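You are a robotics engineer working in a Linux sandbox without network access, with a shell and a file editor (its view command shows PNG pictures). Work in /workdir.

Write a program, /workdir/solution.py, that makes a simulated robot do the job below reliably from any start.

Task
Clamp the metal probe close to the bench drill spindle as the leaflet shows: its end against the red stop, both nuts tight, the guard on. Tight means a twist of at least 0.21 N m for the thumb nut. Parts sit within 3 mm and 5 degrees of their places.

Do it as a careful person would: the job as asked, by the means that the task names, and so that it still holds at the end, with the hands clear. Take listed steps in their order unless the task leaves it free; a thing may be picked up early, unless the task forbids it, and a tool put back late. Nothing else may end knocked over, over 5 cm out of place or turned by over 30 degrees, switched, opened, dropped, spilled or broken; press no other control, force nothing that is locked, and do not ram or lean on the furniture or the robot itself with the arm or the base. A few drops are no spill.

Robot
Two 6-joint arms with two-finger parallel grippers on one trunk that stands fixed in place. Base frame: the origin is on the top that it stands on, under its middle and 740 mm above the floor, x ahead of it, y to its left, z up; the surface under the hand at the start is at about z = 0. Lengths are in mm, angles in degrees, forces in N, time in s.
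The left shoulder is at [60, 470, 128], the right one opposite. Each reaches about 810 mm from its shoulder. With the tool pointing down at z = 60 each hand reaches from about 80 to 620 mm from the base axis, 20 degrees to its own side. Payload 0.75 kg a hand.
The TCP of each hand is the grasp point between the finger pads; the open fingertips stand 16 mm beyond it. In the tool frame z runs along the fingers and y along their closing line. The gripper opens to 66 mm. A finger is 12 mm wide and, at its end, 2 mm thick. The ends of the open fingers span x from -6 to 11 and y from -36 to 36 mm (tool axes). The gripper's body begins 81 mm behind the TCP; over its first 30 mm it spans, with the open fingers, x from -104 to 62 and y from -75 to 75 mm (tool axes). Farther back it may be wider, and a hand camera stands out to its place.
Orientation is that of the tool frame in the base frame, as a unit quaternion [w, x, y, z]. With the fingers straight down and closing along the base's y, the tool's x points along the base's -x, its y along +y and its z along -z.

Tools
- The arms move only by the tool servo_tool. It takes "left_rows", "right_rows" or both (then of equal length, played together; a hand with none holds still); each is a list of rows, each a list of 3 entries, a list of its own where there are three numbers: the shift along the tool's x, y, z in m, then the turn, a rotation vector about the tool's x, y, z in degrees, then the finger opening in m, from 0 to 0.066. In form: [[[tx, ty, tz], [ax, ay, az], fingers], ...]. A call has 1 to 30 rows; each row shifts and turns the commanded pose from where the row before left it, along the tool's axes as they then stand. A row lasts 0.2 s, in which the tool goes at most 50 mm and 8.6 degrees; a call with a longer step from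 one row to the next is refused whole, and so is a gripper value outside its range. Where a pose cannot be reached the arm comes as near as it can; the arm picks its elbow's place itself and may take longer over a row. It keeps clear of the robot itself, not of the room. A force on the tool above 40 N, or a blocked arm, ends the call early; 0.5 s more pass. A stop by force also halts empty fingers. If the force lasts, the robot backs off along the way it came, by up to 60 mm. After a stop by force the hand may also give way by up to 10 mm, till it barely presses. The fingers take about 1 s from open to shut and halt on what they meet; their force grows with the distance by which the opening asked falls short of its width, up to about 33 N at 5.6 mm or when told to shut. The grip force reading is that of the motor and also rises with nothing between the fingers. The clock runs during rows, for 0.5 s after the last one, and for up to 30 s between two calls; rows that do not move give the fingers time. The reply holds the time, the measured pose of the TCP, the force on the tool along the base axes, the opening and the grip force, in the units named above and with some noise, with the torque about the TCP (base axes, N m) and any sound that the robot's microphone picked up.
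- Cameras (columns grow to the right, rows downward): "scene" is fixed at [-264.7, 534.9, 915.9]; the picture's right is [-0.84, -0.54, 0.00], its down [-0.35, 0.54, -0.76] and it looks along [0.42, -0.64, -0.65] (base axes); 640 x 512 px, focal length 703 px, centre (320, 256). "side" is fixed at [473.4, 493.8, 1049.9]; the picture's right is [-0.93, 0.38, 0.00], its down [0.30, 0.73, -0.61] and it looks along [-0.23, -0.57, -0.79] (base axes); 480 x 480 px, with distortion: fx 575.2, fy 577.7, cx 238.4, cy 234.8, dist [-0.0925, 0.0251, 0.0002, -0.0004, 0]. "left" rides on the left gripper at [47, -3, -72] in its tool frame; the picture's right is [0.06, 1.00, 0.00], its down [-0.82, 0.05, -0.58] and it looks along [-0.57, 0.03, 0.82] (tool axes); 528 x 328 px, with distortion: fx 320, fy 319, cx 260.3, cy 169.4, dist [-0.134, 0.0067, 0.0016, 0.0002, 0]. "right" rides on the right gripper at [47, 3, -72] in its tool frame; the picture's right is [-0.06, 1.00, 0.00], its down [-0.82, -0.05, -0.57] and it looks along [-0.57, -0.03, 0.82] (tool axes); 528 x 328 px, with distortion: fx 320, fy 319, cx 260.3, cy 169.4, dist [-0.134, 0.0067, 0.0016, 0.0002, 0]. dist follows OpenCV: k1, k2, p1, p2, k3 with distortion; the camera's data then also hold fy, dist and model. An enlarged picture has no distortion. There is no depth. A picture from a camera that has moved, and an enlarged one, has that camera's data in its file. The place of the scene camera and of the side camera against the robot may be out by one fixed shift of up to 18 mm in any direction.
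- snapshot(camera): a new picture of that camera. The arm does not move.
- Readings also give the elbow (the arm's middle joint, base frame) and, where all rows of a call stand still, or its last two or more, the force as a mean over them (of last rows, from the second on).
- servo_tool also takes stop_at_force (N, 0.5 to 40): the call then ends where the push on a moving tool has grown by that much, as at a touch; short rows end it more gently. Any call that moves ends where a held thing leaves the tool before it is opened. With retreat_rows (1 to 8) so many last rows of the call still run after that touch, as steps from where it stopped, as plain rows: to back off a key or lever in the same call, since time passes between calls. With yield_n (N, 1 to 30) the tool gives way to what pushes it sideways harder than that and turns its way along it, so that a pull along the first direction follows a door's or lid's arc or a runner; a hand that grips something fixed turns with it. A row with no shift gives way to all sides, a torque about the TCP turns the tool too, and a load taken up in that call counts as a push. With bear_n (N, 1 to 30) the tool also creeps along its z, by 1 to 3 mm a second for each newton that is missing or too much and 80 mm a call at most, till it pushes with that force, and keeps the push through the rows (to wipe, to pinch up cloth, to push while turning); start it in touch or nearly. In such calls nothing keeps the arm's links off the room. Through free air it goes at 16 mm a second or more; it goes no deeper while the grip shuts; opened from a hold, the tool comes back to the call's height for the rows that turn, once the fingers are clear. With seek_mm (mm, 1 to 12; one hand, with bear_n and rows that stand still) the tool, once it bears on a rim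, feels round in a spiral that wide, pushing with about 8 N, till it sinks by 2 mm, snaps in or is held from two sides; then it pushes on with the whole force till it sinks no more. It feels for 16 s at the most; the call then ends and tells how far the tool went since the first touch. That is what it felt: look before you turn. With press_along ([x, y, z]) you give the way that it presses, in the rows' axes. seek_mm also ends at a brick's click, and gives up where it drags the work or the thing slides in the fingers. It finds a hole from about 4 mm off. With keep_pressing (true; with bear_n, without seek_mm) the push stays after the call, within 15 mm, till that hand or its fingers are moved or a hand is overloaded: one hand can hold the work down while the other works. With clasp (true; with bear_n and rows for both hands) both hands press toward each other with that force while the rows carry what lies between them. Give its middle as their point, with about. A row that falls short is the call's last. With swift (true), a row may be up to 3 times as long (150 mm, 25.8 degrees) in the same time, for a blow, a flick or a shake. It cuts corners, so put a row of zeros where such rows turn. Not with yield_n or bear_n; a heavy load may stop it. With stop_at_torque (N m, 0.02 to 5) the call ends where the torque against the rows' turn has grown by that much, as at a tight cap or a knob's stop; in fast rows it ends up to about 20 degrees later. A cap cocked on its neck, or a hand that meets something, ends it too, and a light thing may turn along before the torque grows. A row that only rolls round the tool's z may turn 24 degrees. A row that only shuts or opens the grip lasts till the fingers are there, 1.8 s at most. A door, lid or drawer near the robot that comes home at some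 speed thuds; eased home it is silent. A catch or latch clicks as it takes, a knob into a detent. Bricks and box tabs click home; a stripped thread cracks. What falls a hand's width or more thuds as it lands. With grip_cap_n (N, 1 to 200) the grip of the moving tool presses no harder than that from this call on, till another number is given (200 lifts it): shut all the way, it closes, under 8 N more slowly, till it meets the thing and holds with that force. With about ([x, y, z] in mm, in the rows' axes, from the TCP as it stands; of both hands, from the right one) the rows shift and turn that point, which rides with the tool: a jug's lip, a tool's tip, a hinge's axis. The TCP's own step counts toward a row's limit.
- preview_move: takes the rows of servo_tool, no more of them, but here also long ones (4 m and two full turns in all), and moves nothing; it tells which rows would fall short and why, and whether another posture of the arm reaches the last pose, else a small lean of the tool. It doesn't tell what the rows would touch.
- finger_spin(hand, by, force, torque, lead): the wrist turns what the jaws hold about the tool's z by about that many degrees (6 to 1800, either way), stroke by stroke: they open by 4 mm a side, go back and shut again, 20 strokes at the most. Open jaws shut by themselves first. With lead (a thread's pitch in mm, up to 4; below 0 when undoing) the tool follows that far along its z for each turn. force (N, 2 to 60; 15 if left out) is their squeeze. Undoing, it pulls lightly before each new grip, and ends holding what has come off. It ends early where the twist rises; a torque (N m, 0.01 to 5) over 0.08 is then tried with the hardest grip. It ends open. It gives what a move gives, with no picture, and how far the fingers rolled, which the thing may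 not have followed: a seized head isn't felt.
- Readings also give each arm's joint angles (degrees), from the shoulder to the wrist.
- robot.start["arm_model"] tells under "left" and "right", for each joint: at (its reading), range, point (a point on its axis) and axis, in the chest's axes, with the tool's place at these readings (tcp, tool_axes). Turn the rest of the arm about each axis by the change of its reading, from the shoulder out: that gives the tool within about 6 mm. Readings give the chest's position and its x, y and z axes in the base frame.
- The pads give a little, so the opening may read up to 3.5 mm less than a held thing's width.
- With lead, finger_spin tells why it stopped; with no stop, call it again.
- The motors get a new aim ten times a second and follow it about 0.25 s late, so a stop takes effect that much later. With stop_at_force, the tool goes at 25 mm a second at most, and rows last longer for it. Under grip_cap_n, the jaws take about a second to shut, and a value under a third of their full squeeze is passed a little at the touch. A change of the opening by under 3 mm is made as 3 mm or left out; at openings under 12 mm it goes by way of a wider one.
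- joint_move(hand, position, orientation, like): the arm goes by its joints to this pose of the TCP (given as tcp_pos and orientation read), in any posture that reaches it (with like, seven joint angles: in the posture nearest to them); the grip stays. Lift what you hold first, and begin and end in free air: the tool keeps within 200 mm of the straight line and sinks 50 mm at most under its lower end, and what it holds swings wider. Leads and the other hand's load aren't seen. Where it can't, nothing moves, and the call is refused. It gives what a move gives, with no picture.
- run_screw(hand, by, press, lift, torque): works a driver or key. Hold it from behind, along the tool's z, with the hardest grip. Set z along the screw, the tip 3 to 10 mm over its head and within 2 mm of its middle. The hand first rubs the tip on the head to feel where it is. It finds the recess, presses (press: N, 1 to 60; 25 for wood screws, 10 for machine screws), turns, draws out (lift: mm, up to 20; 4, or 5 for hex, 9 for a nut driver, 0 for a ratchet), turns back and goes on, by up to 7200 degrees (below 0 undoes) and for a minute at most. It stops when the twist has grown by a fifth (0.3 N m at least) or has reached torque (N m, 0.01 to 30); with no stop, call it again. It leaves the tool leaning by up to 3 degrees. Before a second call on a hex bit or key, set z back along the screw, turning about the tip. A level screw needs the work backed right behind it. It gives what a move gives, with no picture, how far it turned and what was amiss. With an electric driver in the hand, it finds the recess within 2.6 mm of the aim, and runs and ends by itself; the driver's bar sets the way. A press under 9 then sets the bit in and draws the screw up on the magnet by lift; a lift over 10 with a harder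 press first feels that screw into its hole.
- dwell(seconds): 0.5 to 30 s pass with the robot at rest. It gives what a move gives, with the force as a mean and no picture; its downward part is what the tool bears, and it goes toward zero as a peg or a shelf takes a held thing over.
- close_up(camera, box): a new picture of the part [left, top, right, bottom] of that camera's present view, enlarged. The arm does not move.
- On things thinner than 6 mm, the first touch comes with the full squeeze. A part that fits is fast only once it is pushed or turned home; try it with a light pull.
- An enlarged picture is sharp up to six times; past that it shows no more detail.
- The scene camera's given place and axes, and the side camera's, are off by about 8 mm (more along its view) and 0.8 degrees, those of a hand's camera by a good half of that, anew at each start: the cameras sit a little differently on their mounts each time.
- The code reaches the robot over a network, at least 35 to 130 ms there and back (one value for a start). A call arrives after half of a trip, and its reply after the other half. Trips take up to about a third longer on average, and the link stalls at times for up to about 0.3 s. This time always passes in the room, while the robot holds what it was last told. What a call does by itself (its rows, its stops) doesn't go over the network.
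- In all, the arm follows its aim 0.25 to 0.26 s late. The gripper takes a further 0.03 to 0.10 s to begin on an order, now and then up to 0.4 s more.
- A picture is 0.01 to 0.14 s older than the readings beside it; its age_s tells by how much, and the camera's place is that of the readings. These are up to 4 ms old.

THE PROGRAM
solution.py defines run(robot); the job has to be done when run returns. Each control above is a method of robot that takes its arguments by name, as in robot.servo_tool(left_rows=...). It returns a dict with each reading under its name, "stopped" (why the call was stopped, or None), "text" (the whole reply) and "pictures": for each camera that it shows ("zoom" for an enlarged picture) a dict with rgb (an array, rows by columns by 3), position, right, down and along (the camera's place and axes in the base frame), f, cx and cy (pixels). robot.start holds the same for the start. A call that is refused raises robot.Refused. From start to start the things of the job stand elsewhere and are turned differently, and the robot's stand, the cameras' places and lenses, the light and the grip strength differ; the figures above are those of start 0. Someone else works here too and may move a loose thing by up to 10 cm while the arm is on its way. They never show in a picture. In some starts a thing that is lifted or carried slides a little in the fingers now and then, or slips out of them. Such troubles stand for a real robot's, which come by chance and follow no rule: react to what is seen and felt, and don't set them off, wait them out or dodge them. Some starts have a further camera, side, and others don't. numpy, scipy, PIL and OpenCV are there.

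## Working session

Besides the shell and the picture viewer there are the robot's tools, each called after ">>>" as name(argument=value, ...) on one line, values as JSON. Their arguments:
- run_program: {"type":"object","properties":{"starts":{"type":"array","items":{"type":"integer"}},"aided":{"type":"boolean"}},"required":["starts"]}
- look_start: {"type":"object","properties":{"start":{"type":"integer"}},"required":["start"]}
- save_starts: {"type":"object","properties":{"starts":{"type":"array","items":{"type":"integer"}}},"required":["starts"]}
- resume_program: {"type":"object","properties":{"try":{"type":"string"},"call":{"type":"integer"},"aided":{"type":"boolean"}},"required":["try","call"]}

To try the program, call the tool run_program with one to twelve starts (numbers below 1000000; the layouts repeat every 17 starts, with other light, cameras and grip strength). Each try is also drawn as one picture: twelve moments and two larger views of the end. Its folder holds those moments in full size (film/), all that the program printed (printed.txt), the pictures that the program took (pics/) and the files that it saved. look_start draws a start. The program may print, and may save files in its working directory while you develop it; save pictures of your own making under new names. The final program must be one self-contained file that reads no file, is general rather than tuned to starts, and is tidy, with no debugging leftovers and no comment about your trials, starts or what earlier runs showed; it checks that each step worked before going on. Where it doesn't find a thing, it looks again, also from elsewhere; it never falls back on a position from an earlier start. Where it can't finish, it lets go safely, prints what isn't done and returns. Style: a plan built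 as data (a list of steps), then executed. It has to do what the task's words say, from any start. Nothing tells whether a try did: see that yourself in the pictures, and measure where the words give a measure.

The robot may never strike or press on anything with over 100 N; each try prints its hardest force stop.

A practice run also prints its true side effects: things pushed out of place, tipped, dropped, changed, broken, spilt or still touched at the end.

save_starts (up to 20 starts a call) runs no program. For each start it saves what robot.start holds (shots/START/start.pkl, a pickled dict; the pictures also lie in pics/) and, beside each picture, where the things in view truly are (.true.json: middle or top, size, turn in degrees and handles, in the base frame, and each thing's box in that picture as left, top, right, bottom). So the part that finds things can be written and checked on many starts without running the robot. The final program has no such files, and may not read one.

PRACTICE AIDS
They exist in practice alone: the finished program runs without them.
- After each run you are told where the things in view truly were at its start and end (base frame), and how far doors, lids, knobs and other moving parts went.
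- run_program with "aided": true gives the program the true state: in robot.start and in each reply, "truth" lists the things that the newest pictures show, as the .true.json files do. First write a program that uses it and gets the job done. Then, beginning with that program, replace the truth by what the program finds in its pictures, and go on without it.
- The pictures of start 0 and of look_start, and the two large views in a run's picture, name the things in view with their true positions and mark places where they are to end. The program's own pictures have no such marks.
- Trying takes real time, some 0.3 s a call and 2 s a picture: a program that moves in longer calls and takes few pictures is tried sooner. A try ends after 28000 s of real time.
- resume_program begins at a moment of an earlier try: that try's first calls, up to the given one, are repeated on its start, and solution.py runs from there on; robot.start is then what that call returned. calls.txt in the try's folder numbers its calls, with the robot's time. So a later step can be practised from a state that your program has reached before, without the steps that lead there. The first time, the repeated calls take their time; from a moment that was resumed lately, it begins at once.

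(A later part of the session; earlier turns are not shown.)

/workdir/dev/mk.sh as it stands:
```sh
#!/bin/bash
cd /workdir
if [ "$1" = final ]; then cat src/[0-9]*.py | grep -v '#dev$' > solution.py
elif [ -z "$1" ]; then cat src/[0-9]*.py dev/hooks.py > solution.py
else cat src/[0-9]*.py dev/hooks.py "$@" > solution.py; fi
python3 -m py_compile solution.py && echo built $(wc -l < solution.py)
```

```bash
cd /workdir; cat dev/ed.py; cat dev/mock.py; cat dev/mocks.sh dev/resume.py; cp -r src dev/src_bak_014
```

```text
def sub(p,*pairs):
    p='/workdir/'+p; s=open(p).read()
    for a,b in pairs:
        assert s.count(a)==1,(p,a,s.count(a))
        s=s.replace(a,b)
    open(p,'w').write(s)
def cut(p,start,end,new):
    """replace from the start marker up to (not including) the end marker"""
    p='/workdir/'+p; s=open(p).read()
    assert s.count(start)==1,(p,start,s.count(start))
    i=s.index(start); j=s.index(end,i+len(start)) if end else len(s)
    open(p,'w').write(s[:i]+new+s[j:])
"""logic test of solution.py with ideal sight and crude physics: mock.py LAYOUT [seed] [troubles]"""
import sys, json, glob, pickle, time, os, importlib.util
import numpy as np
spec = importlib.util.spec_from_file_location('S', os.environ.get('SOL', '/workdir/solution.py')); S = importlib.util.module_from_spec(spec); spec.loader.exec_module(S)
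globals().update({k: v for k, v in vars(S).items() if not k.startswith('__')})
NAMES = {'probe cradle': CRADLE, 'strap clamp': STRAP, 'clamp collar': COLLAR, 'thumb nut': NUT, 'end stop': STOP, 'spark guard': GUARD, 'short metal probe': PROBE}
INFO = np.diag([100, 100, 30, 300, 300, 300.])
class World:
    class Refused(Exception): pass
    def __init__(w, s, seed=0, troubles=''):
        w.rng = np.random.default_rng(seed); w.troubles = troubles
        T = {}
        for f in glob.glob('/workdir/shots/%d/pics/*.true.json' % s):
            for t in json.load(open(f))['things']: T[(t['name'], tuple(t['centre']))] = t
        w.start = pickle.load(open('/workdir/shots/%d/start.pkl' % s, 'rb'))
        w.plate = shift(330, -212, 16); w.parts = []; w.fixed = {}
        x, y, a = json.load(open('/workdir/dev/leaflets.json'))[str(s)]; w.leaflet = shift(x - 3, y) @ turn(z=a)
        for t in T.values():
            k = NAMES.get(t['name'])
            if not k: continue
            p = shift(*t['centre'][:2], k.level) @ turn(z=t['yaw'] + 90) @ k.rests[0]
            if k is not PROBE: p = p @ shift(*-k.middle * [1, 1, 0])
            w.parts.append(Part(k, p, 1.0))
            if k is PROBE: w.fixed['rest'] = Solid.of(PROBE_REST, p, 5)
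        w.fixed['plate'] = Solid.of([cylinder(*b) for b in DRILL + PINS] + [corners((*-PLATE_HALF, -PLATE_HEIGHT), (*PLATE_HALF, 0))], w.plate, 6)
        w.fixed['leaflet'] = Solid.of(LEAFLET, w.leaflet, 14)
        w.chain = Chain(w.start['arm_model']['right'], np.array(w.start['chest position']))
        q = w.start['right_orientation']; w.aim = frame(Rotation.from_quat([*q[1:], q[0]]).as_matrix(), w.start['right_tcp_pos'])
        w.q = w.chain.joints(w.aim); w.width = 66.; w.clock = 0.; w.held = None; w.calls = 0; w.pics = 0
        w.mount = inv(w.aim) @ camera_pose(w.start['pictures']['right']); w.cpu = time.process_time(); w.worst = 99; w.tight = {}
    @property
    def tool(w): return w.chain.links(w.q)[-1]
    def reply(w, stopped=None, pictures=None):
        now = time.process_time(); w.clock += 0.1; w.calls += 1; w.start['right_ft_force'] = [0, 0, 0]
        r = dict(w.start); t = w.tool; q = Rotation.from_matrix(t[:3, :3]).as_quat()
        r.update(clock=round(w.clock, 1), stopped=stopped, text='chest position' + ' ' * 200, right_tcp_pos=t[:3, 3].tolist(), right_orientation=[q[3], *q[:3]],
                 right_gripper_width=w.width, right_finger_force=30. if w.held else 0., pictures=pictures or {}, right_wrist_torque=[0, 0, getattr(w, 'torque', 0)])
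        return r
    def stud(w, part):
        p = (inv(w.plate) @ part.pose)[:3, 3]
        return next((y for y in STUD_YS if part.kind is NUT and np.hypot(p[0] - STUD_X, p[1] - y) < 2.5 and p[2] < STUD_HEIGHT), None)
    def fingers(w, want):
        if w.held and want > w.width + 1:
            part, w.held = w.held[0], None
            if w.stud(part) is None:
                local = inv(w.plate) @ part.pose
                goals = [w.plate @ st.goal @ sym for st in PLAN if st.kind is part.kind for sym in part.kind.symmetries]
                near = min(goals, key=lambda g: np.abs(g - part.pose).sum())
                if np.linalg.norm((near - part.pose)[:2, 3]) < 7 and (near - part.pose)[2, 3] > -30: part.pose = near
                else: w.land(part)
        if not w.held and want < w.width:
            for part in w.parts:
                local = carry(inv(w.tool) @ part.pose, part.kind.cloud)
                inside = local[(np.abs(local[:, 0] - 3) < 12) & (local[:, 2] < 18.5) & (local[:, 2] > -20) & (np.abs(local[:, 1]) < w.width / 2 + 1)]
                if len(inside) > 3 and want < 60.5:
                    pinches = part.kind.pinches
                    if not part.kind.round:
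                        pin = max(pinches, key=lambda p: abs(part.pose[:3, :3] @ p.closing @ w.tool[:3, 1]))
                        c = part.pose[:3, :3] @ pin.closing; c = c * np.sign(c @ w.tool[:3, 1])
                        at = carry(part.pose, pin.point); part.pose = shift(*at) @ align(c, w.tool[:3, 1]) @ shift(*-at) @ part.pose
                    else: pin = pinches[0]
                    if want > pin.width: continue
                    if w.stud(part) is None: part.pose = shift(*-carry(inv(w.tool) @ part.pose, pin.point)[1] * w.tool[:3, 1]) @ part.pose
                    w.held, w.width = (part, inv(w.tool) @ part.pose), pin.width - 0.8
                    break
        if not w.held: w.width = want
    def land(w, part):
        best = max(part.kind.rests, key=lambda r: r[2, :3] @ part.pose[2, :3])
        at = part.middle; part.pose = shift(*at) @ align(part.pose[:3, :3] @ best[2, :3], EZ) @ shift(*-at) @ part.pose
        on = (np.abs(carry(inv(w.plate), at)[:2]) < PLATE_HALF).all()
        part.pose = shift(z=16 * on - carry(part.pose, part.kind.shape.points)[:, 2].min()) @ part.pose
    def servo_tool(w, right_rows, swift=False, stop_at_torque=None, **options):
        assert 1 <= len(right_rows) <= 30
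        k = 3 if swift else 1; stopped = None; w.torque = 0
        for t, r, f in right_rows:
            assert np.linalg.norm(t) <= 0.05 * k and np.linalg.norm(r) <= 8.6 * k and 0 <= f <= 0.066, (t, r, f)
            w.aim = w.aim @ twist(np.r_[np.array(t) * 1000, r]); w.clock += 0.2
            q = w.chain.joints(w.aim)
            if q is None or w.chain.slack(w.aim) < -1: print('MOCK: limit', q)
            if q is None: continue
            if not np.any(t) and not np.any(r): w.clock += min(abs(f * 1000 - w.width) / 66, 0 if w.held and f * 1000 < w.width else 1)
            before = w.tool
            w.q = np.clip(w.q, q - Arm.FRICTION, q + Arm.FRICTION); w.fingers(f * 1000)
            if w.held:
                part = w.held[0]; y = w.stud(part)
                if y is None: part.pose = w.tool @ w.held[1]
                else:
                    h = (inv(w.plate) @ part.pose)[2, 3] if y in w.tight else max((inv(w.plate) @ w.tool @ w.held[1])[2, 3], 52.)
                    h += 1.25 * heading(w.tool @ inv(before)) / 360; 
                    if h <= 52: w.tight[y] = h < 44
                    part.pose = w.plate @ shift(STUD_X, y, max(h, 44))
                    w.q = w.chain.joints(shift(z=(part.pose - w.tool @ w.held[1])[2, 3]) @ w.tool)
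                    if h < 44:
                        w.torque = 0.5
                        if stop_at_torque: stopped = 'torque'; w.aim = w.tool; break
                if 's' in w.troubles and y is None and w.rng.random() < 0.002 and w.tool[2, 3] > 50:
                    print('MOCK: drop', part.kind.name, part.middle); w.held = None; w.width = f * 1000; w.land(part); stopped = 'left the tool'; w.aim = w.tool; break
            elif 'm' in w.troubles and w.rng.random() < 0.002:
                part = w.parts[w.rng.integers(len(w.parts))]
                if part.middle[2] < 30 and not (np.abs(carry(inv(w.plate), part.middle)[:2]) < PLATE_HALF).all() and part.kind is not PROBE:
                    pose = shift(*w.rng.uniform(-70, 70, 2)) @ spun(part.pose, part.kind.middle, w.rng.uniform(-30, 30))
                    others = np.vstack([carry(o.pose, o.points) for o in [*w.parts, *w.fixed.values()] if o is not part])
                    if cKDTree(others).query(carry(pose, part.points))[0].min() > 10 and np.hypot(pose[0, 3] - 60, pose[1, 3] + 470) > 150:
                        print('MOCK: move', part.kind.name, part.middle, carry(pose, part.kind.middle)); part.pose = pose
            pts = np.vstack([carry(o.pose, o.points) for o in [*w.parts, *w.fixed.values()] if not (isinstance(o, Part) and np.linalg.norm(o.middle - carry(w.tool, TIP)) < 45)])
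            pts = pts[np.linalg.norm(pts - carry(w.tool, (0, 0, -80)), axis=1) < 200]
            g = min(gap(BODY_PLANES, w.tool, pts), gap(finger_planes(round(w.width)), w.tool, pts) + 2)
            if g < 1.5: print('MOCK: near', round(g, 1), carry(w.tool, TIP).round())
            w.worst = min(w.worst, g)
        w.clock += 0.5
        return w.reply(stopped)
    def picture(w):
        p = dict(w.start['pictures']['right']); c = w.tool @ w.mount; w.pics += 1
        p.update(position=c[:3, 3], right=c[:3, 0], down=c[:3, 1], along=c[:3, 2]); return p
    def snapshot(w, camera): return w.reply(pictures={camera: w.picture()})
    def close_up(w, camera, box): return w.reply(pictures={'zoom': w.picture()})
    def dwell(w, seconds): w.clock += seconds; return w.reply()
    def finger_spin(w, **k): return w.reply()
    def preview_move(w, **k): return dict(w.reply(), text='every row is in reach')
def patch(w):
    def fit_shape(shape, views, guess, doubt, reach=4., blockers=(), start=None):
        if shape is PLATE: return Fit(w.plate, .8, 500, INFO)
        kind = next((k for k in KINDS if k.shape is shape), None)
        if kind is None: return Fit(np.eye(4), .8, 500, INFO)
        poses = [p.pose @ sym for p in w.parts if p.kind is kind for sym in kind.symmetries]
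        pose = min(poses, key=lambda p: np.abs(carry(p, kind.cloud[::10]) - carry(guess, kind.cloud[::10])).mean())
        if kind.round: pose = pose @ turn(z=heading(inv(pose) @ guess))
        if np.linalg.norm(carry(pose, kind.middle) - carry(guess, kind.middle)) > 3 * reach + 4 or not views[0].shows(carry(pose, kind.cloud)).any(): return Fit(guess, .1, 10, INFO)
        return Fit(pose, .8, 300, INFO)
    def find_parts(view, kinds, blockers, level=0.):
        return [(1.2, p.kind, p.pose) for p in w.parts if p.kind in kinds and not (w.held and w.held[0] is p) and view.shows(carry(p.pose, p.kind.painted) + EZ, blockers).mean() > 0.7
                and abs(carry(p.pose, p.kind.shape.points)[:, 2].min() - max(level, p.kind.level)) < (30 if p.kind is PROBE else 3)]
    S.probe_slide = lambda *a: 0.0
    S.fit_shape, S.find_parts = fit_shape, find_parts
    S.find_plate = lambda view: Fit(w.plate, .8 * view.shows(w.plate[None, :3, 3])[0], 500, INFO)
    S.find_leaflet = lambda *a: w.leaflet
    S.dump = lambda *a: None; S.save_dumps = lambda: None
if __name__ == '__main__':
    os.chdir('/tmp'); w = World(int(sys.argv[1]), *([int(sys.argv[2])] + sys.argv[3:] if sys.argv[2:] else [])); patch(w)
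    S.run(w)
    done = [min(np.linalg.norm(p.pose[:3, 3] - (w.plate @ st.goal)[:3, 3]) for p in w.parts if p.kind is st.kind) < 1 for st in PLAN]
    print('RESULT', sys.argv[1:], ''.join('+' if d else '-' for d in done), 'clock', round(w.clock), 'calls', w.calls, 'pics', w.pics, 'cpu', round(time.process_time()), 'worst gap', round(w.worst, 1))
#!/bin/bash
# mocks.sh "seed troubles" layouts...
cd /workdir; a=$1; shift
printf '%s\n' "$@" | xargs -P2 -I{} sh -c "OMP_NUM_THREADS=1 timeout 280 python3 dev/mock.py {} $a > /tmp/m{}.txt 2>&1"
for s in "$@"; do grep -E 'MOCK|[a-z]: the|: there|: no |: a pose|Error|Giving|cannot|RESULT' /tmp/m$s.txt | cut -c1-150 | uniq -c | tail -${N:-6}; done
"""usage: resume.py RUN KEY [UNTIL] [extra.py] -> builds solution.py that goes on from that state"""
import sys, pickle, base64, zlib, subprocess, glob
run = glob.glob('/workdir/runs/' + sys.argv[1] + '*')[0]
s = pickle.load(open(run + '/states.pkl', 'rb'))[int(sys.argv[2])]
open('/tmp/state.py', 'w').write("import base64, zlib\nDEV['state'] = pickle.loads(zlib.decompress(base64.b64decode(%r)))\nDEV['until'] = %s\n" % (base64.b64encode(zlib.compress(pickle.dumps(s))), sys.argv[3] if len(sys.argv) > 3 else 99))
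subprocess.run(['/workdir/dev/mk.sh', '/tmp/state.py', *sys.argv[4:]])
print('try', run.split('/')[-1], 'call', s['calls'])
```

```bash
cd /workdir; wc -l src/*.py dev/*.py; cat src/10_geom.py src/20_shape.py src/30_models.py src/35_kinds.py
```

```text
   111 src/10_geom.py
   132 src/20_shape.py
   131 src/30_models.py
    53 src/35_kinds.py
   158 src/40_view.py
   151 src/45_find.py
   131 src/50_kin.py
   140 src/60_room.py
   219 src/70_arm.py
   199 src/80_bench.py
   130 src/85_choose.py
   461 src/90_job.py
    52 dev/base.py
    59 dev/c1.py
    16 dev/c2.py
    32 dev/cal.py
    37 dev/d1.py
    17 dev/d2.py
    17 dev/dry.py
    13 dev/e1.py
    31 dev/e2.py
    20 dev/e3.py
    22 dev/e4.py
    36 dev/e5.py
    12 dev/ed.py
    27 dev/g1.py
    70 dev/hooks.py
    39 dev/k1.py
    25 dev/k2.py
    47 dev/k3.py
    10 dev/k4.py
    25 dev/lf.py
    45 dev/lib.py
    18 dev/m1.py
   142 dev/mock.py
     9 dev/mont.py
    34 dev/mover.py
    30 dev/o1.py
    38 dev/p1.py
    19 dev/p2.py
     7 dev/p3.py
    25 dev/p4.py
    14 dev/r1.py
    25 dev/r2.py
     7 dev/resume.py
    11 dev/sh.py
     8 dev/show.py
    10 dev/t1.py
    43 dev/t2.py
    12 dev/t3.py
     8 dev/t4.py
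    23 dev/t5.py
    33 dev/t6.py
    53 dev/t7.py
    49 dev/t8.py
    27 dev/t9.py
     7 dev/v1.py
    11 dev/v2.py
    12 dev/v3.py
     6 dev/v4.py
     8 dev/v5.py
    15 dev/v6.py
    50 dev/x13.py
  3422 total
import functools
import itertools
from typing import Callable, NamedTuple

import cv2
import numpy as np
from scipy import ndimage
from scipy.sparse.csgraph import dijkstra
from scipy.spatial import ConvexHull, cKDTree
from scipy.spatial.transform import Rotation

# --------------------------------------------------------------------------- geometry
# Lengths are in mm, angles in degrees, poses are 4 x 4 matrices.

EX, EY, EZ = np.eye(3)


def unit(v):
    v = np.asarray(v, float)
    return v / np.maximum(np.linalg.norm(v, axis=-1, keepdims=True), 1e-12)


def shift(x=0.0, y=0.0, z=0.0):
    pose = np.eye(4)
    pose[:3, 3] = x, y, z
    return pose


def turn(x=0.0, y=0.0, z=0.0):
    """The pose that turns by this rotation vector."""
    pose = np.eye(4)
    pose[:3, :3] = cv2.Rodrigues(np.radians([float(x), float(y), float(z)]))[0]
    return pose


def twist(v):
    """The pose of six numbers: a shift and a rotation vector."""
    return shift(*v[:3]) @ turn(*v[3:])


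def untwist(pose):
    return np.r_[pose[:3, 3], Rotation.from_matrix(pose[:3, :3]).as_rotvec(degrees=True)]


def inv(pose):
    out = np.eye(4)
    out[:3, :3] = pose[:3, :3].T
    out[:3, 3] = -pose[:3, :3].T @ pose[:3, 3]
    return out


def raised(pose, height):
    return shift(z=height) @ pose


def back(pose, distance):
    return pose @ shift(z=-distance)


def carry(pose, points):
    return np.asarray(points, float) @ pose[:3, :3].T + pose[:3, 3]


def turned(pose, point, rotation):
    """The pose turned about one of its points by a rotation vector."""
    centre = carry(pose, point)
    return shift(*centre) @ turn(*rotation) @ shift(*-centre) @ pose


def spun(pose, point, angle):
    return turned(pose, point, angle * EZ)


def nearest(poses, pose):
    return min(poses, key=lambda other: np.abs(other - pose).sum())


def frame(axes, origin):
    """The pose with these axes (columns), made exactly square."""
    u, _, vt = np.linalg.svd(np.asarray(axes, float))
    pose = shift(*origin)
    pose[:3, :3] = u @ vt
    return pose


def heading(pose):
    return float(np.degrees(np.arctan2(pose[1, 0] - pose[0, 1], pose[0, 0] + pose[1, 1])))


def angle_between(a, b):
    return float(np.degrees(np.arccos(np.clip(unit(a) @ unit(b), -1, 1))))


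def tilt(pose):
    return angle_between(pose[:3, 2], EZ)


def wrap(angle, period=360.0):
    return (angle + period / 2) % period - period / 2


def align(a, b):
    """The smallest turn that takes the direction a to the direction b."""
    return turn(*unit(np.cross(a, b)) * angle_between(a, b))


def between(a, b, share):
    """The pose so far along the straight way from a to b."""
    return a @ twist(untwist(inv(a) @ b) * share)


# --------------------------------------------------------------------------- shapes


def hull(points):
    """A convex body as the planes that bound it."""
    return np.unique(np.round(ConvexHull(np.asarray(points, float)).equations, 5), axis=0)


def corners(low, high):
    return np.array(list(itertools.product(*zip(low, high))), float)


def ring(count):
    a = (np.arange(count) + 0.5) * 2 * np.pi / count
    return np.c_[np.cos(a), np.sin(a), np.zeros(count)]


def cloud(points, step=7.0):
    """Points all over the convex body that has these corners."""
    points = np.asarray(points, float)
    faces = points[ConvexHull(points).simplices]
    count = int(np.ptp(faces, axis=1).max() / step * 1.5) + 1
    shares = np.array([(i, j, count - i - j) for i in range(count + 1) for j in range(count + 1 - i)]) / count
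    dense = np.vstack([points, np.einsum('sk,fkd->fsd', shares, faces).reshape(-1, 3)])
    return dense[np.unique(np.floor(dense / step), axis=0, return_index=True)[1]]


def moved(bodies, pose):
    back = inv(pose)
    return [planes @ back for planes in bodies]


def hidden(points, eye, bodies, margin=-0.7):
    """Which points lie behind one of the bodies, grown by margin, as seen from the eye."""
    out = np.zeros(len(points), bool)
    for planes in bodies:
        start = planes[:, :3] @ eye + planes[:, 3] - margin
        slope = (points - eye) @ planes[:, :3].T
        slope[np.abs(slope) < 1e-9] = 1e-9
        cut = -start / slope
        enter = np.where(slope < 0, cut, 0.0).max(axis=1)
        leave = np.where(slope > 0, cut, 1.0).min(axis=1)
        out |= np.maximum(enter, 0.0) < np.minimum(leave, 1.0)
    return out


class Shape:
    """A rigid thing as a camera sees it: points along its edges, and the bodies that hide them.

    An edge counts where it is the thing's outline; a crease also where both its faces show.
    """

    def __init__(self, step=1.5):
        self.step = step
        self.edges = np.zeros((0, 14))
        self.barrels = []
        self.bodies = []
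        self.points = np.zeros((0, 3))

    def _add(self, points, along, face_a, face_b, crease, weight):
        n = len(points)
        columns = [np.broadcast_to(unit(v), (n, 3)) for v in (along, face_a, face_b)]
        rows = np.c_[(points, *columns, np.full(n, float(crease)), np.full(n, weight))]
        self.edges = np.vstack([self.edges, rows])

    def body(self, points):
        self.bodies.append(hull(points))
        self.points = np.vstack([self.points, points])
        return self

    def line(self, a, b, face_a, face_b, crease=True, weight=1.0, step=None):
        a, b = np.array(a, float), np.array(b, float)
        n = max(2, int(np.linalg.norm(b - a) / (step or self.step)))
        share = (np.arange(n)[:, None] + 1) / (n + 1)
        self._add(a + share * (b - a), b - a, face_a, face_b, crease, weight)
        return self

    def hole(self, centre, radius, chamfer=0.6, up=1.0):
        """The two rims of a chamfered hole in a level face."""
        out = ring(max(16, int(6.3 * radius / self.step)))
        face, slope, along = up * EZ, up * EZ - out, np.cross(EZ, out)
        self._add(np.array(centre) + (radius + chamfer) * out, along, face, face, True, 1.0)
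        self._add(np.array(centre) + radius * out - chamfer * face, along, slope, -out, True, 1.0)
        return self

    def box(self, low, high, crease=True, weight=1.0, step=None):
        ends = np.array([low, high], float)
        for k in range(3):
            i, j = (k + 1) % 3, (k + 2) % 3
            for side_i, side_j in itertools.product((0, 1), (0, 1)):
                a = np.zeros(3)
                a[i], a[j], a[k] = ends[side_i, i], ends[side_j, j], ends[0, k]
                b = a + np.eye(3)[k] * (ends[1, k] - ends[0, k])
                self.line(a, b, np.eye(3)[i] * (2 * side_i - 1), np.eye(3)[j] * (2 * side_j - 1),
                          crease, weight, step)
        return self.body(corners(low, high))

    def lathe(self, centre, profile, creases=(), weight=1.0):
        """A convex turned body; the profile holds (radius, height) from the bottom up."""
        centre = np.array([*centre, 0.0])
        path = np.array([(0, profile[0][1]), *profile, (0, profile[-1][1])], float)
        normals = unit(np.diff(path, axis=0)[:, ::-1] * [1, -1])
        for k, (radius, z) in enumerate(profile):
            out = ring(max(16, int(6.3 * radius / self.step)))
            faces = [n[0] * out + n[1] * EZ for n in normals[k:k + 2]]
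            self._add(centre + radius * out + z * EZ, np.cross(EZ, out), *faces, k in creases, weight)
        for (r0, z0), (r1, z1) in zip(profile, profile[1:]):
            if r0 == r1 and z1 - z0 > 2 * self.step:
                heights = np.arange(z0 + self.step, z1 - self.step / 2, self.step)
                self.barrels.append((centre, r0, heights, weight))
        return self.body(np.vstack([centre + r * ring(12) + z * EZ for r, z in profile]))

    def outline(self, eye):
        """Points, directions and weights of the edges that face an eye in the shape's frame."""
        sight = unit(eye - self.edges[:, :3])
        a = np.einsum('ij,ij->i', sight, self.edges[:, 6:9])
        b = np.einsum('ij,ij->i', sight, self.edges[:, 9:12])
        keep = ((a > 0) != (b > 0)) | ((np.minimum(a, b) > 0.1) & (self.edges[:, 12] > 0))
        parts = [self.edges[keep][:, [0, 1, 2, 3, 4, 5, 13]]]
        for centre, radius, heights, weight in self.barrels:
            way = (eye - centre) * [1, 1, 0]
            sine = radius / max(np.linalg.norm(way), 1e-9)
            if sine < 0.7:
                for side in (-1, 1):
                    out = sine * unit(way) + side * np.sqrt(1 - sine ** 2) * np.cross(EZ, unit(way))
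                    points = centre + radius * out + heights[:, None] * EZ
                    parts.append(np.c_[points, np.tile([0, 0, 1, weight], (len(heights), 1))])
        rows = np.vstack(parts)
        rows = rows[~hidden(rows[:, :3], eye, self.bodies)]
        return rows[:, :3], rows[:, 3:6], rows[:, 6]


# --------------------------------------------------------------------------- the kit and the hand
# The plate's frame lies in the middle of its top, with y toward the drill and x toward the column.
# A part's frame lies on its underside, in the axis of the hole that finds its pin first.

PLATE_HALF = np.array([65.0, 138.0])
PLATE_HEIGHT = 16.0
STUD_X, STUD_YS, STUD_HEIGHT = -16.0, (18.0, -68.0), 62.0
THREAD_HEIGHT, PITCH = 52.0, 1.25  # above its thread a stud is plain
GUIDE_X, GUIDE_HEIGHT = -39.0, 44.0
PROBE_X, PROBE_HEIGHT, PROBE_HALF, PROBE_RADIUS = 3.0, 23.2, 90.0, 1.75
STOP_Y, STOP_RADIUS, STOP_PIN_HEIGHT = -109.4, 11.0, 22.0
GUARD_X, GUARD_Y, GUARD_PIN_HEIGHT = -41.0, 96.0, 12.0
SPINDLE, COLUMN = (3.0, 96.0), (47.0, 96.0)
SCREWS = ((54.0, -118.0), (-54.0, -118.0), (-54.0, 111.0))

TALLEST = 270.0  # nothing on the bench reaches higher

# Upright cylinders as (x, y, radius, foot, top).
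DRILL = [(*SPINDLE, 10, 19, 29), (*SPINDLE, 9, 29, 88), (*SPINDLE, 23.5, 88, 215), (*SPINDLE, 28.5, 125, 163),
         (*COLUMN, 16, 0, 12), (*COLUMN, 11.5, 0, 200), (*COLUMN, 24, 125, 163), (25, 96, 24, 125, 163),
         (20, 96, 22, 215, 238), (62, 100, 22, 170, 238)]
PINS = ([(STUD_X, y, 3.8, 0, STUD_HEIGHT) for y in STUD_YS] + [(GUIDE_X, y, 3.0, 0, GUIDE_HEIGHT) for y in STUD_YS]
        + [(PROBE_X, STOP_Y, 4.0, 0, STOP_PIN_HEIGHT)]
        + [(GUARD_X, GUARD_Y + y, 2.5, 0, GUARD_PIN_HEIGHT) for y in (-22, 22)])


def cylinder(x, y, radius, foot, top):
    return np.vstack([[x, y, z] + radius * ring(12) for z in (foot, top)])


def plate_shape():
    shape = Shape(1.2)
    for axis, side in itertools.product((0, 1), (-1, 1)):
        out, along = side * np.eye(3)[axis], np.eye(3)[1 - axis] * PLATE_HALF[1 - axis]
        middle = out * (PLATE_HALF[axis] - 0.2)
        shape.line(middle - along - 0.4 * out, middle + along - 0.4 * out, EZ, EZ + out, False, 1.5, 3.0)
        shape.line(middle - along - 0.4 * EZ, middle + along - 0.4 * EZ, out, EZ + out, True, 1.0, 3.0)
    shape.body(corners((*-PLATE_HALF, -PLATE_HEIGHT), (*PLATE_HALF, 0)))
    for x, y, radius, _, top in PINS:
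        cone = 2.3 if top == STUD_HEIGHT else 1.2
        shape.lathe((x, y), [(radius, 0), (radius, top - cone), (radius - 1.15, top)], (1, 2), 0.25)
    for screw in SCREWS:
        shape.lathe(screw, [(3.85, 0), (3.85, 2.5), (3.35, 3)], weight=2.0)
    shape.lathe(COLUMN, [(15.9, 0), (15.9, 11), (15, 12)], weight=0.5)
    shape.lathe(SPINDLE, [(10, 19.2), (10, 28.3)], weight=0.5)
    for body in DRILL[1:4] + DRILL[5:8]:
        shape.body(cylinder(*body))
    return shape


def cradle_shape():
    shape = Shape(1.5)
    profile = [(-35, 0), (33, 0), (33, 24), (22.5, 24), (19, 20.5), (15.5, 24), (-35, 24)]
    sides = list(zip(profile, profile[1:] + profile[:1]))
    normals = [(b[1] - a[1], 0, a[0] - b[0]) for a, b in sides]
    for k, (a, b) in enumerate(sides):
        for y in (-14, 14):
            shape.line((a[0], y, a[1]), (b[0], y, b[1]), normals[k], y * EY)
        shape.line((a[0], -14, a[1]), (a[0], 14, a[1]), normals[k], normals[k - 1])
    for z, up in ((24, 1), (0, -1)):
        shape.hole((0, 0, z), 4.25, up=up).hole((-23, 0, z), 3.35, up=up)
    for low, high in ((-35, 15.5), (22.5, 33)):
        shape.body(corners((low, -14, 0), (high, 14, 24)))
    return shape.body(corners((-35, -14, 0), (33, 14, 20.5)))


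def strap_shape():
    shape = Shape(1.3).box((-32.6, -10, 0), (27.8, 10, 9.5))
    for z, up in ((9.5, 1), (0, -1)):
        shape.hole((0, 0, z), 4.2, up=up).hole((-23, 0, z), 3.3, up=up)
    return shape


def collar_shape():
    shape = Shape(0.8).lathe((0, 0), [(8.9, 0), (9.5, 0.6), (9.5, 8.4), (8.9, 9)], (0, 1, 2, 3))
    return shape.hole((0, 0, 9), 4.5, 1.0).hole((0, 0, 0), 4.5, 1.0, -1)


def nut_shape():
    shape = Shape(1.0).lathe((0, 0), [(9, 0), (9, 7)], (0,))
    shape.lathe((0, 0), [(14, 7), (14.8, 7.8), (14.8, 18.2), (14, 19)], (0, 3))
    return shape.hole((0, 0, 19), 4.1).hole((0, 0, 0), 4.1, up=-1)


def stop_shape():
    return Shape(1.0).lathe((0, 0), [(11, 0), (11, 34.5), (9.5, 36)], (0, 1, 2)).hole((0, 0, 0), 4.2, up=-1)


def guard_shape():
    shape = Shape(1.3).box((-1.3, -30.5, 21), (1.3, 30.5, 58), crease=False)
    shape.bodies.clear()  # the pane is clear
    shape.box((-8, -31, 0), (8, 31, 13.6)).body(corners((-3.4, -16, 13), (3.4, 16, 19)))
    return shape.hole((0, -22, 13.6), 2.7, 0.3).hole((0, 22, 13.6), 2.7, 0.3)


def probe_shape():
    """The probe lies along its own z."""
    return Shape(2.5).lathe((0, 0), [(PROBE_RADIUS, -PROBE_HALF), (PROBE_RADIUS, PROBE_HALF)], (0, 1), 1.0)


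PLATE = plate_shape()

TIP = np.array([3.3, 0.0, 17.2])  # the middle of the fingertips, in the tool's frame
FULL_OPENING = 66.0
FINGER = np.array([(-1.7, -0.1, 17.2), (8.3, -0.1, 17.2), (-1.7, 2, 17.2), (8.3, 2, 17.2), (-24, 6, -45), (21, 6, -45),
                   (-24, 16, -45), (21, 30, -45), (-24, 6, -72), (21, 6, -72), (-24, 30, -72), (21, 30, -72)])
HAND_BODY = [
    np.array([(x, y, z) for z in (-97, -76) for x, y in ((-22, -75), (-22, 75), (18, -75), (18, 75), (30, -20), (30, 20))]),
    corners((30, -12, -88), (62, 12, -64)),  # the hand camera
    np.array([(x, y, z) for y in (-22, 22) for x, z in ((-60, -82), (-104, -100), (-94, -132), (-20, -125), (-20, -95))]),
    corners((-42, -26, -225), (24, 26, -97))]  # the wrist

FOREARM = {2: [corners((-25, -48, -24), (70, 48, 24)), corners((70, -21, -16), (200, 21, 16))],  # by joint frame
           3: [corners((198, -23, -23), (265, 45, 23)), corners((265, -25, -23), (323, 25, 23))]}


def finger_points(opening):
    return [(FINGER + [0, opening / 2, 0]) * [1, side, 1] for side in (-1, 1)]


def finger_shape(opening):
    shape = Shape(1.0)
    toward_camera = (1, 0, -1)
    for side in (-1, 1):
        for a, b in (((8.3, -0.16, 17.3), (-1.65, -0.16, 17.3)), ((8.3, 1.5, 17.3), (14.15, 14.5, -12)),
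                     ((-1.65, -0.16, 17.3), (-15.95, 3.85, -22))):
            a, b = ((np.array(p) + [0, opening / 2, 0]) * [1, side, 1] for p in (a, b))
            shape.line(a, b, toward_camera, toward_camera)
    return shape


class Pinch(NamedTuple):
    """Where fingers can close on a part, along which way, on what width, and how far their tips go beyond.

    Fingers that come askew, swivelled about the upright or rolled sideways so far, square the part up as they close.
    """
    point: tuple
    closing: np.ndarray
    width: float
    depth: float = 0.0
    swivel: float = 0.0
    roll: float = 0.0


class Kind:
    """A kind of part: its looks, the ways in which it can lie, and the ways to hold it.

    The first rest is the way it comes, and the first pinch is the best.
    """

    def __init__(self, name, count, shape, colour, rests, symmetries, pinches, painted=None, level=0.0):
        self.name, self.count, self.shape, self.colour, self.level = name, count, shape, colour, level
        self.symmetries, self.pinches = symmetries, pinches
        self.round = len(symmetries) > 2
        self.painted = shape.points if painted is None else painted
        self.rests = [shift(z=-carry(rest, shape.points)[:, 2].min()) @ rest for rest in rests]
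        self.middle = (shape.points.min(axis=0) + shape.points.max(axis=0)) / 2
        self.cloud = cloud(shape.points, 4.0)

    def alike(self, pose):
        """The poses in which a part looks and serves the same as in this one."""
        return [pose @ symmetry for symmetry in self.symmetries]


UPRIGHT, OVERTURNED, ON_SIDE = np.eye(4), turn(x=180), turn(x=90)
LIKE_A_BRICK = [UPRIGHT, turn(y=90), turn(y=-90), OVERTURNED, ON_SIDE, turn(x=-90)]
ROUND = [turn(z=angle) for angle in range(0, 360, 15)]

CRADLE = Kind('cradle', 2, cradle_shape(), 'black', LIKE_A_BRICK, [UPRIGHT],
              [Pinch((-3, 0, 12), EY, 28, 5, 30), Pinch((-3, 0, 12), EZ, 24, 5, 30)])
STRAP = Kind('strap', 2, strap_shape(), 'grey', LIKE_A_BRICK, [UPRIGHT],
             [Pinch((-3, 0, 5), EY, 20, 0, 36), Pinch((-2.4, 0, 5), EX, 60.4), Pinch((-3, 0, 5), EZ, 9.5, 3, 30)])
COLLAR = Kind('collar', 2, collar_shape(), 'black', [UPRIGHT, ON_SIDE], ROUND, [Pinch((0, 0, 5), EY, 19)])
NUT = Kind('thumb nut', 2, nut_shape(), 'yellow', [UPRIGHT, ON_SIDE, OVERTURNED], ROUND,
           [Pinch((0, 0, 13), EY, 29.6, 4)])
STOP = Kind('end stop', 1, stop_shape(), 'red', [UPRIGHT, ON_SIDE, OVERTURNED], ROUND, [Pinch((0, 0, 20), EY, 22, 5)])
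GUARD = Kind('guard', 1, guard_shape(), 'yellow', [UPRIGHT, turn(y=98)], [UPRIGHT, turn(z=180)],
             [Pinch((0, 0, 7), EY, 62, 2), Pinch((0, 0, 40), EX, 2.6, 8, 44), Pinch((0, 0, 48), EX, 2.6, 6, 44, 34)],
             painted=corners((-8, -31, 0), (8, 31, 13.6)))
PROBE = Kind('probe', 1, probe_shape(), 'grey', [ON_SIDE], [UPRIGHT, turn(y=180)],
             [Pinch((0, 0, 14), EX, 3.5, 9), Pinch((0, 0, 14), EX, 3.5, 0.8)], level=24.5)
KINDS = [CRADLE, STRAP, COLLAR, NUT, STOP, GUARD, PROBE]
```

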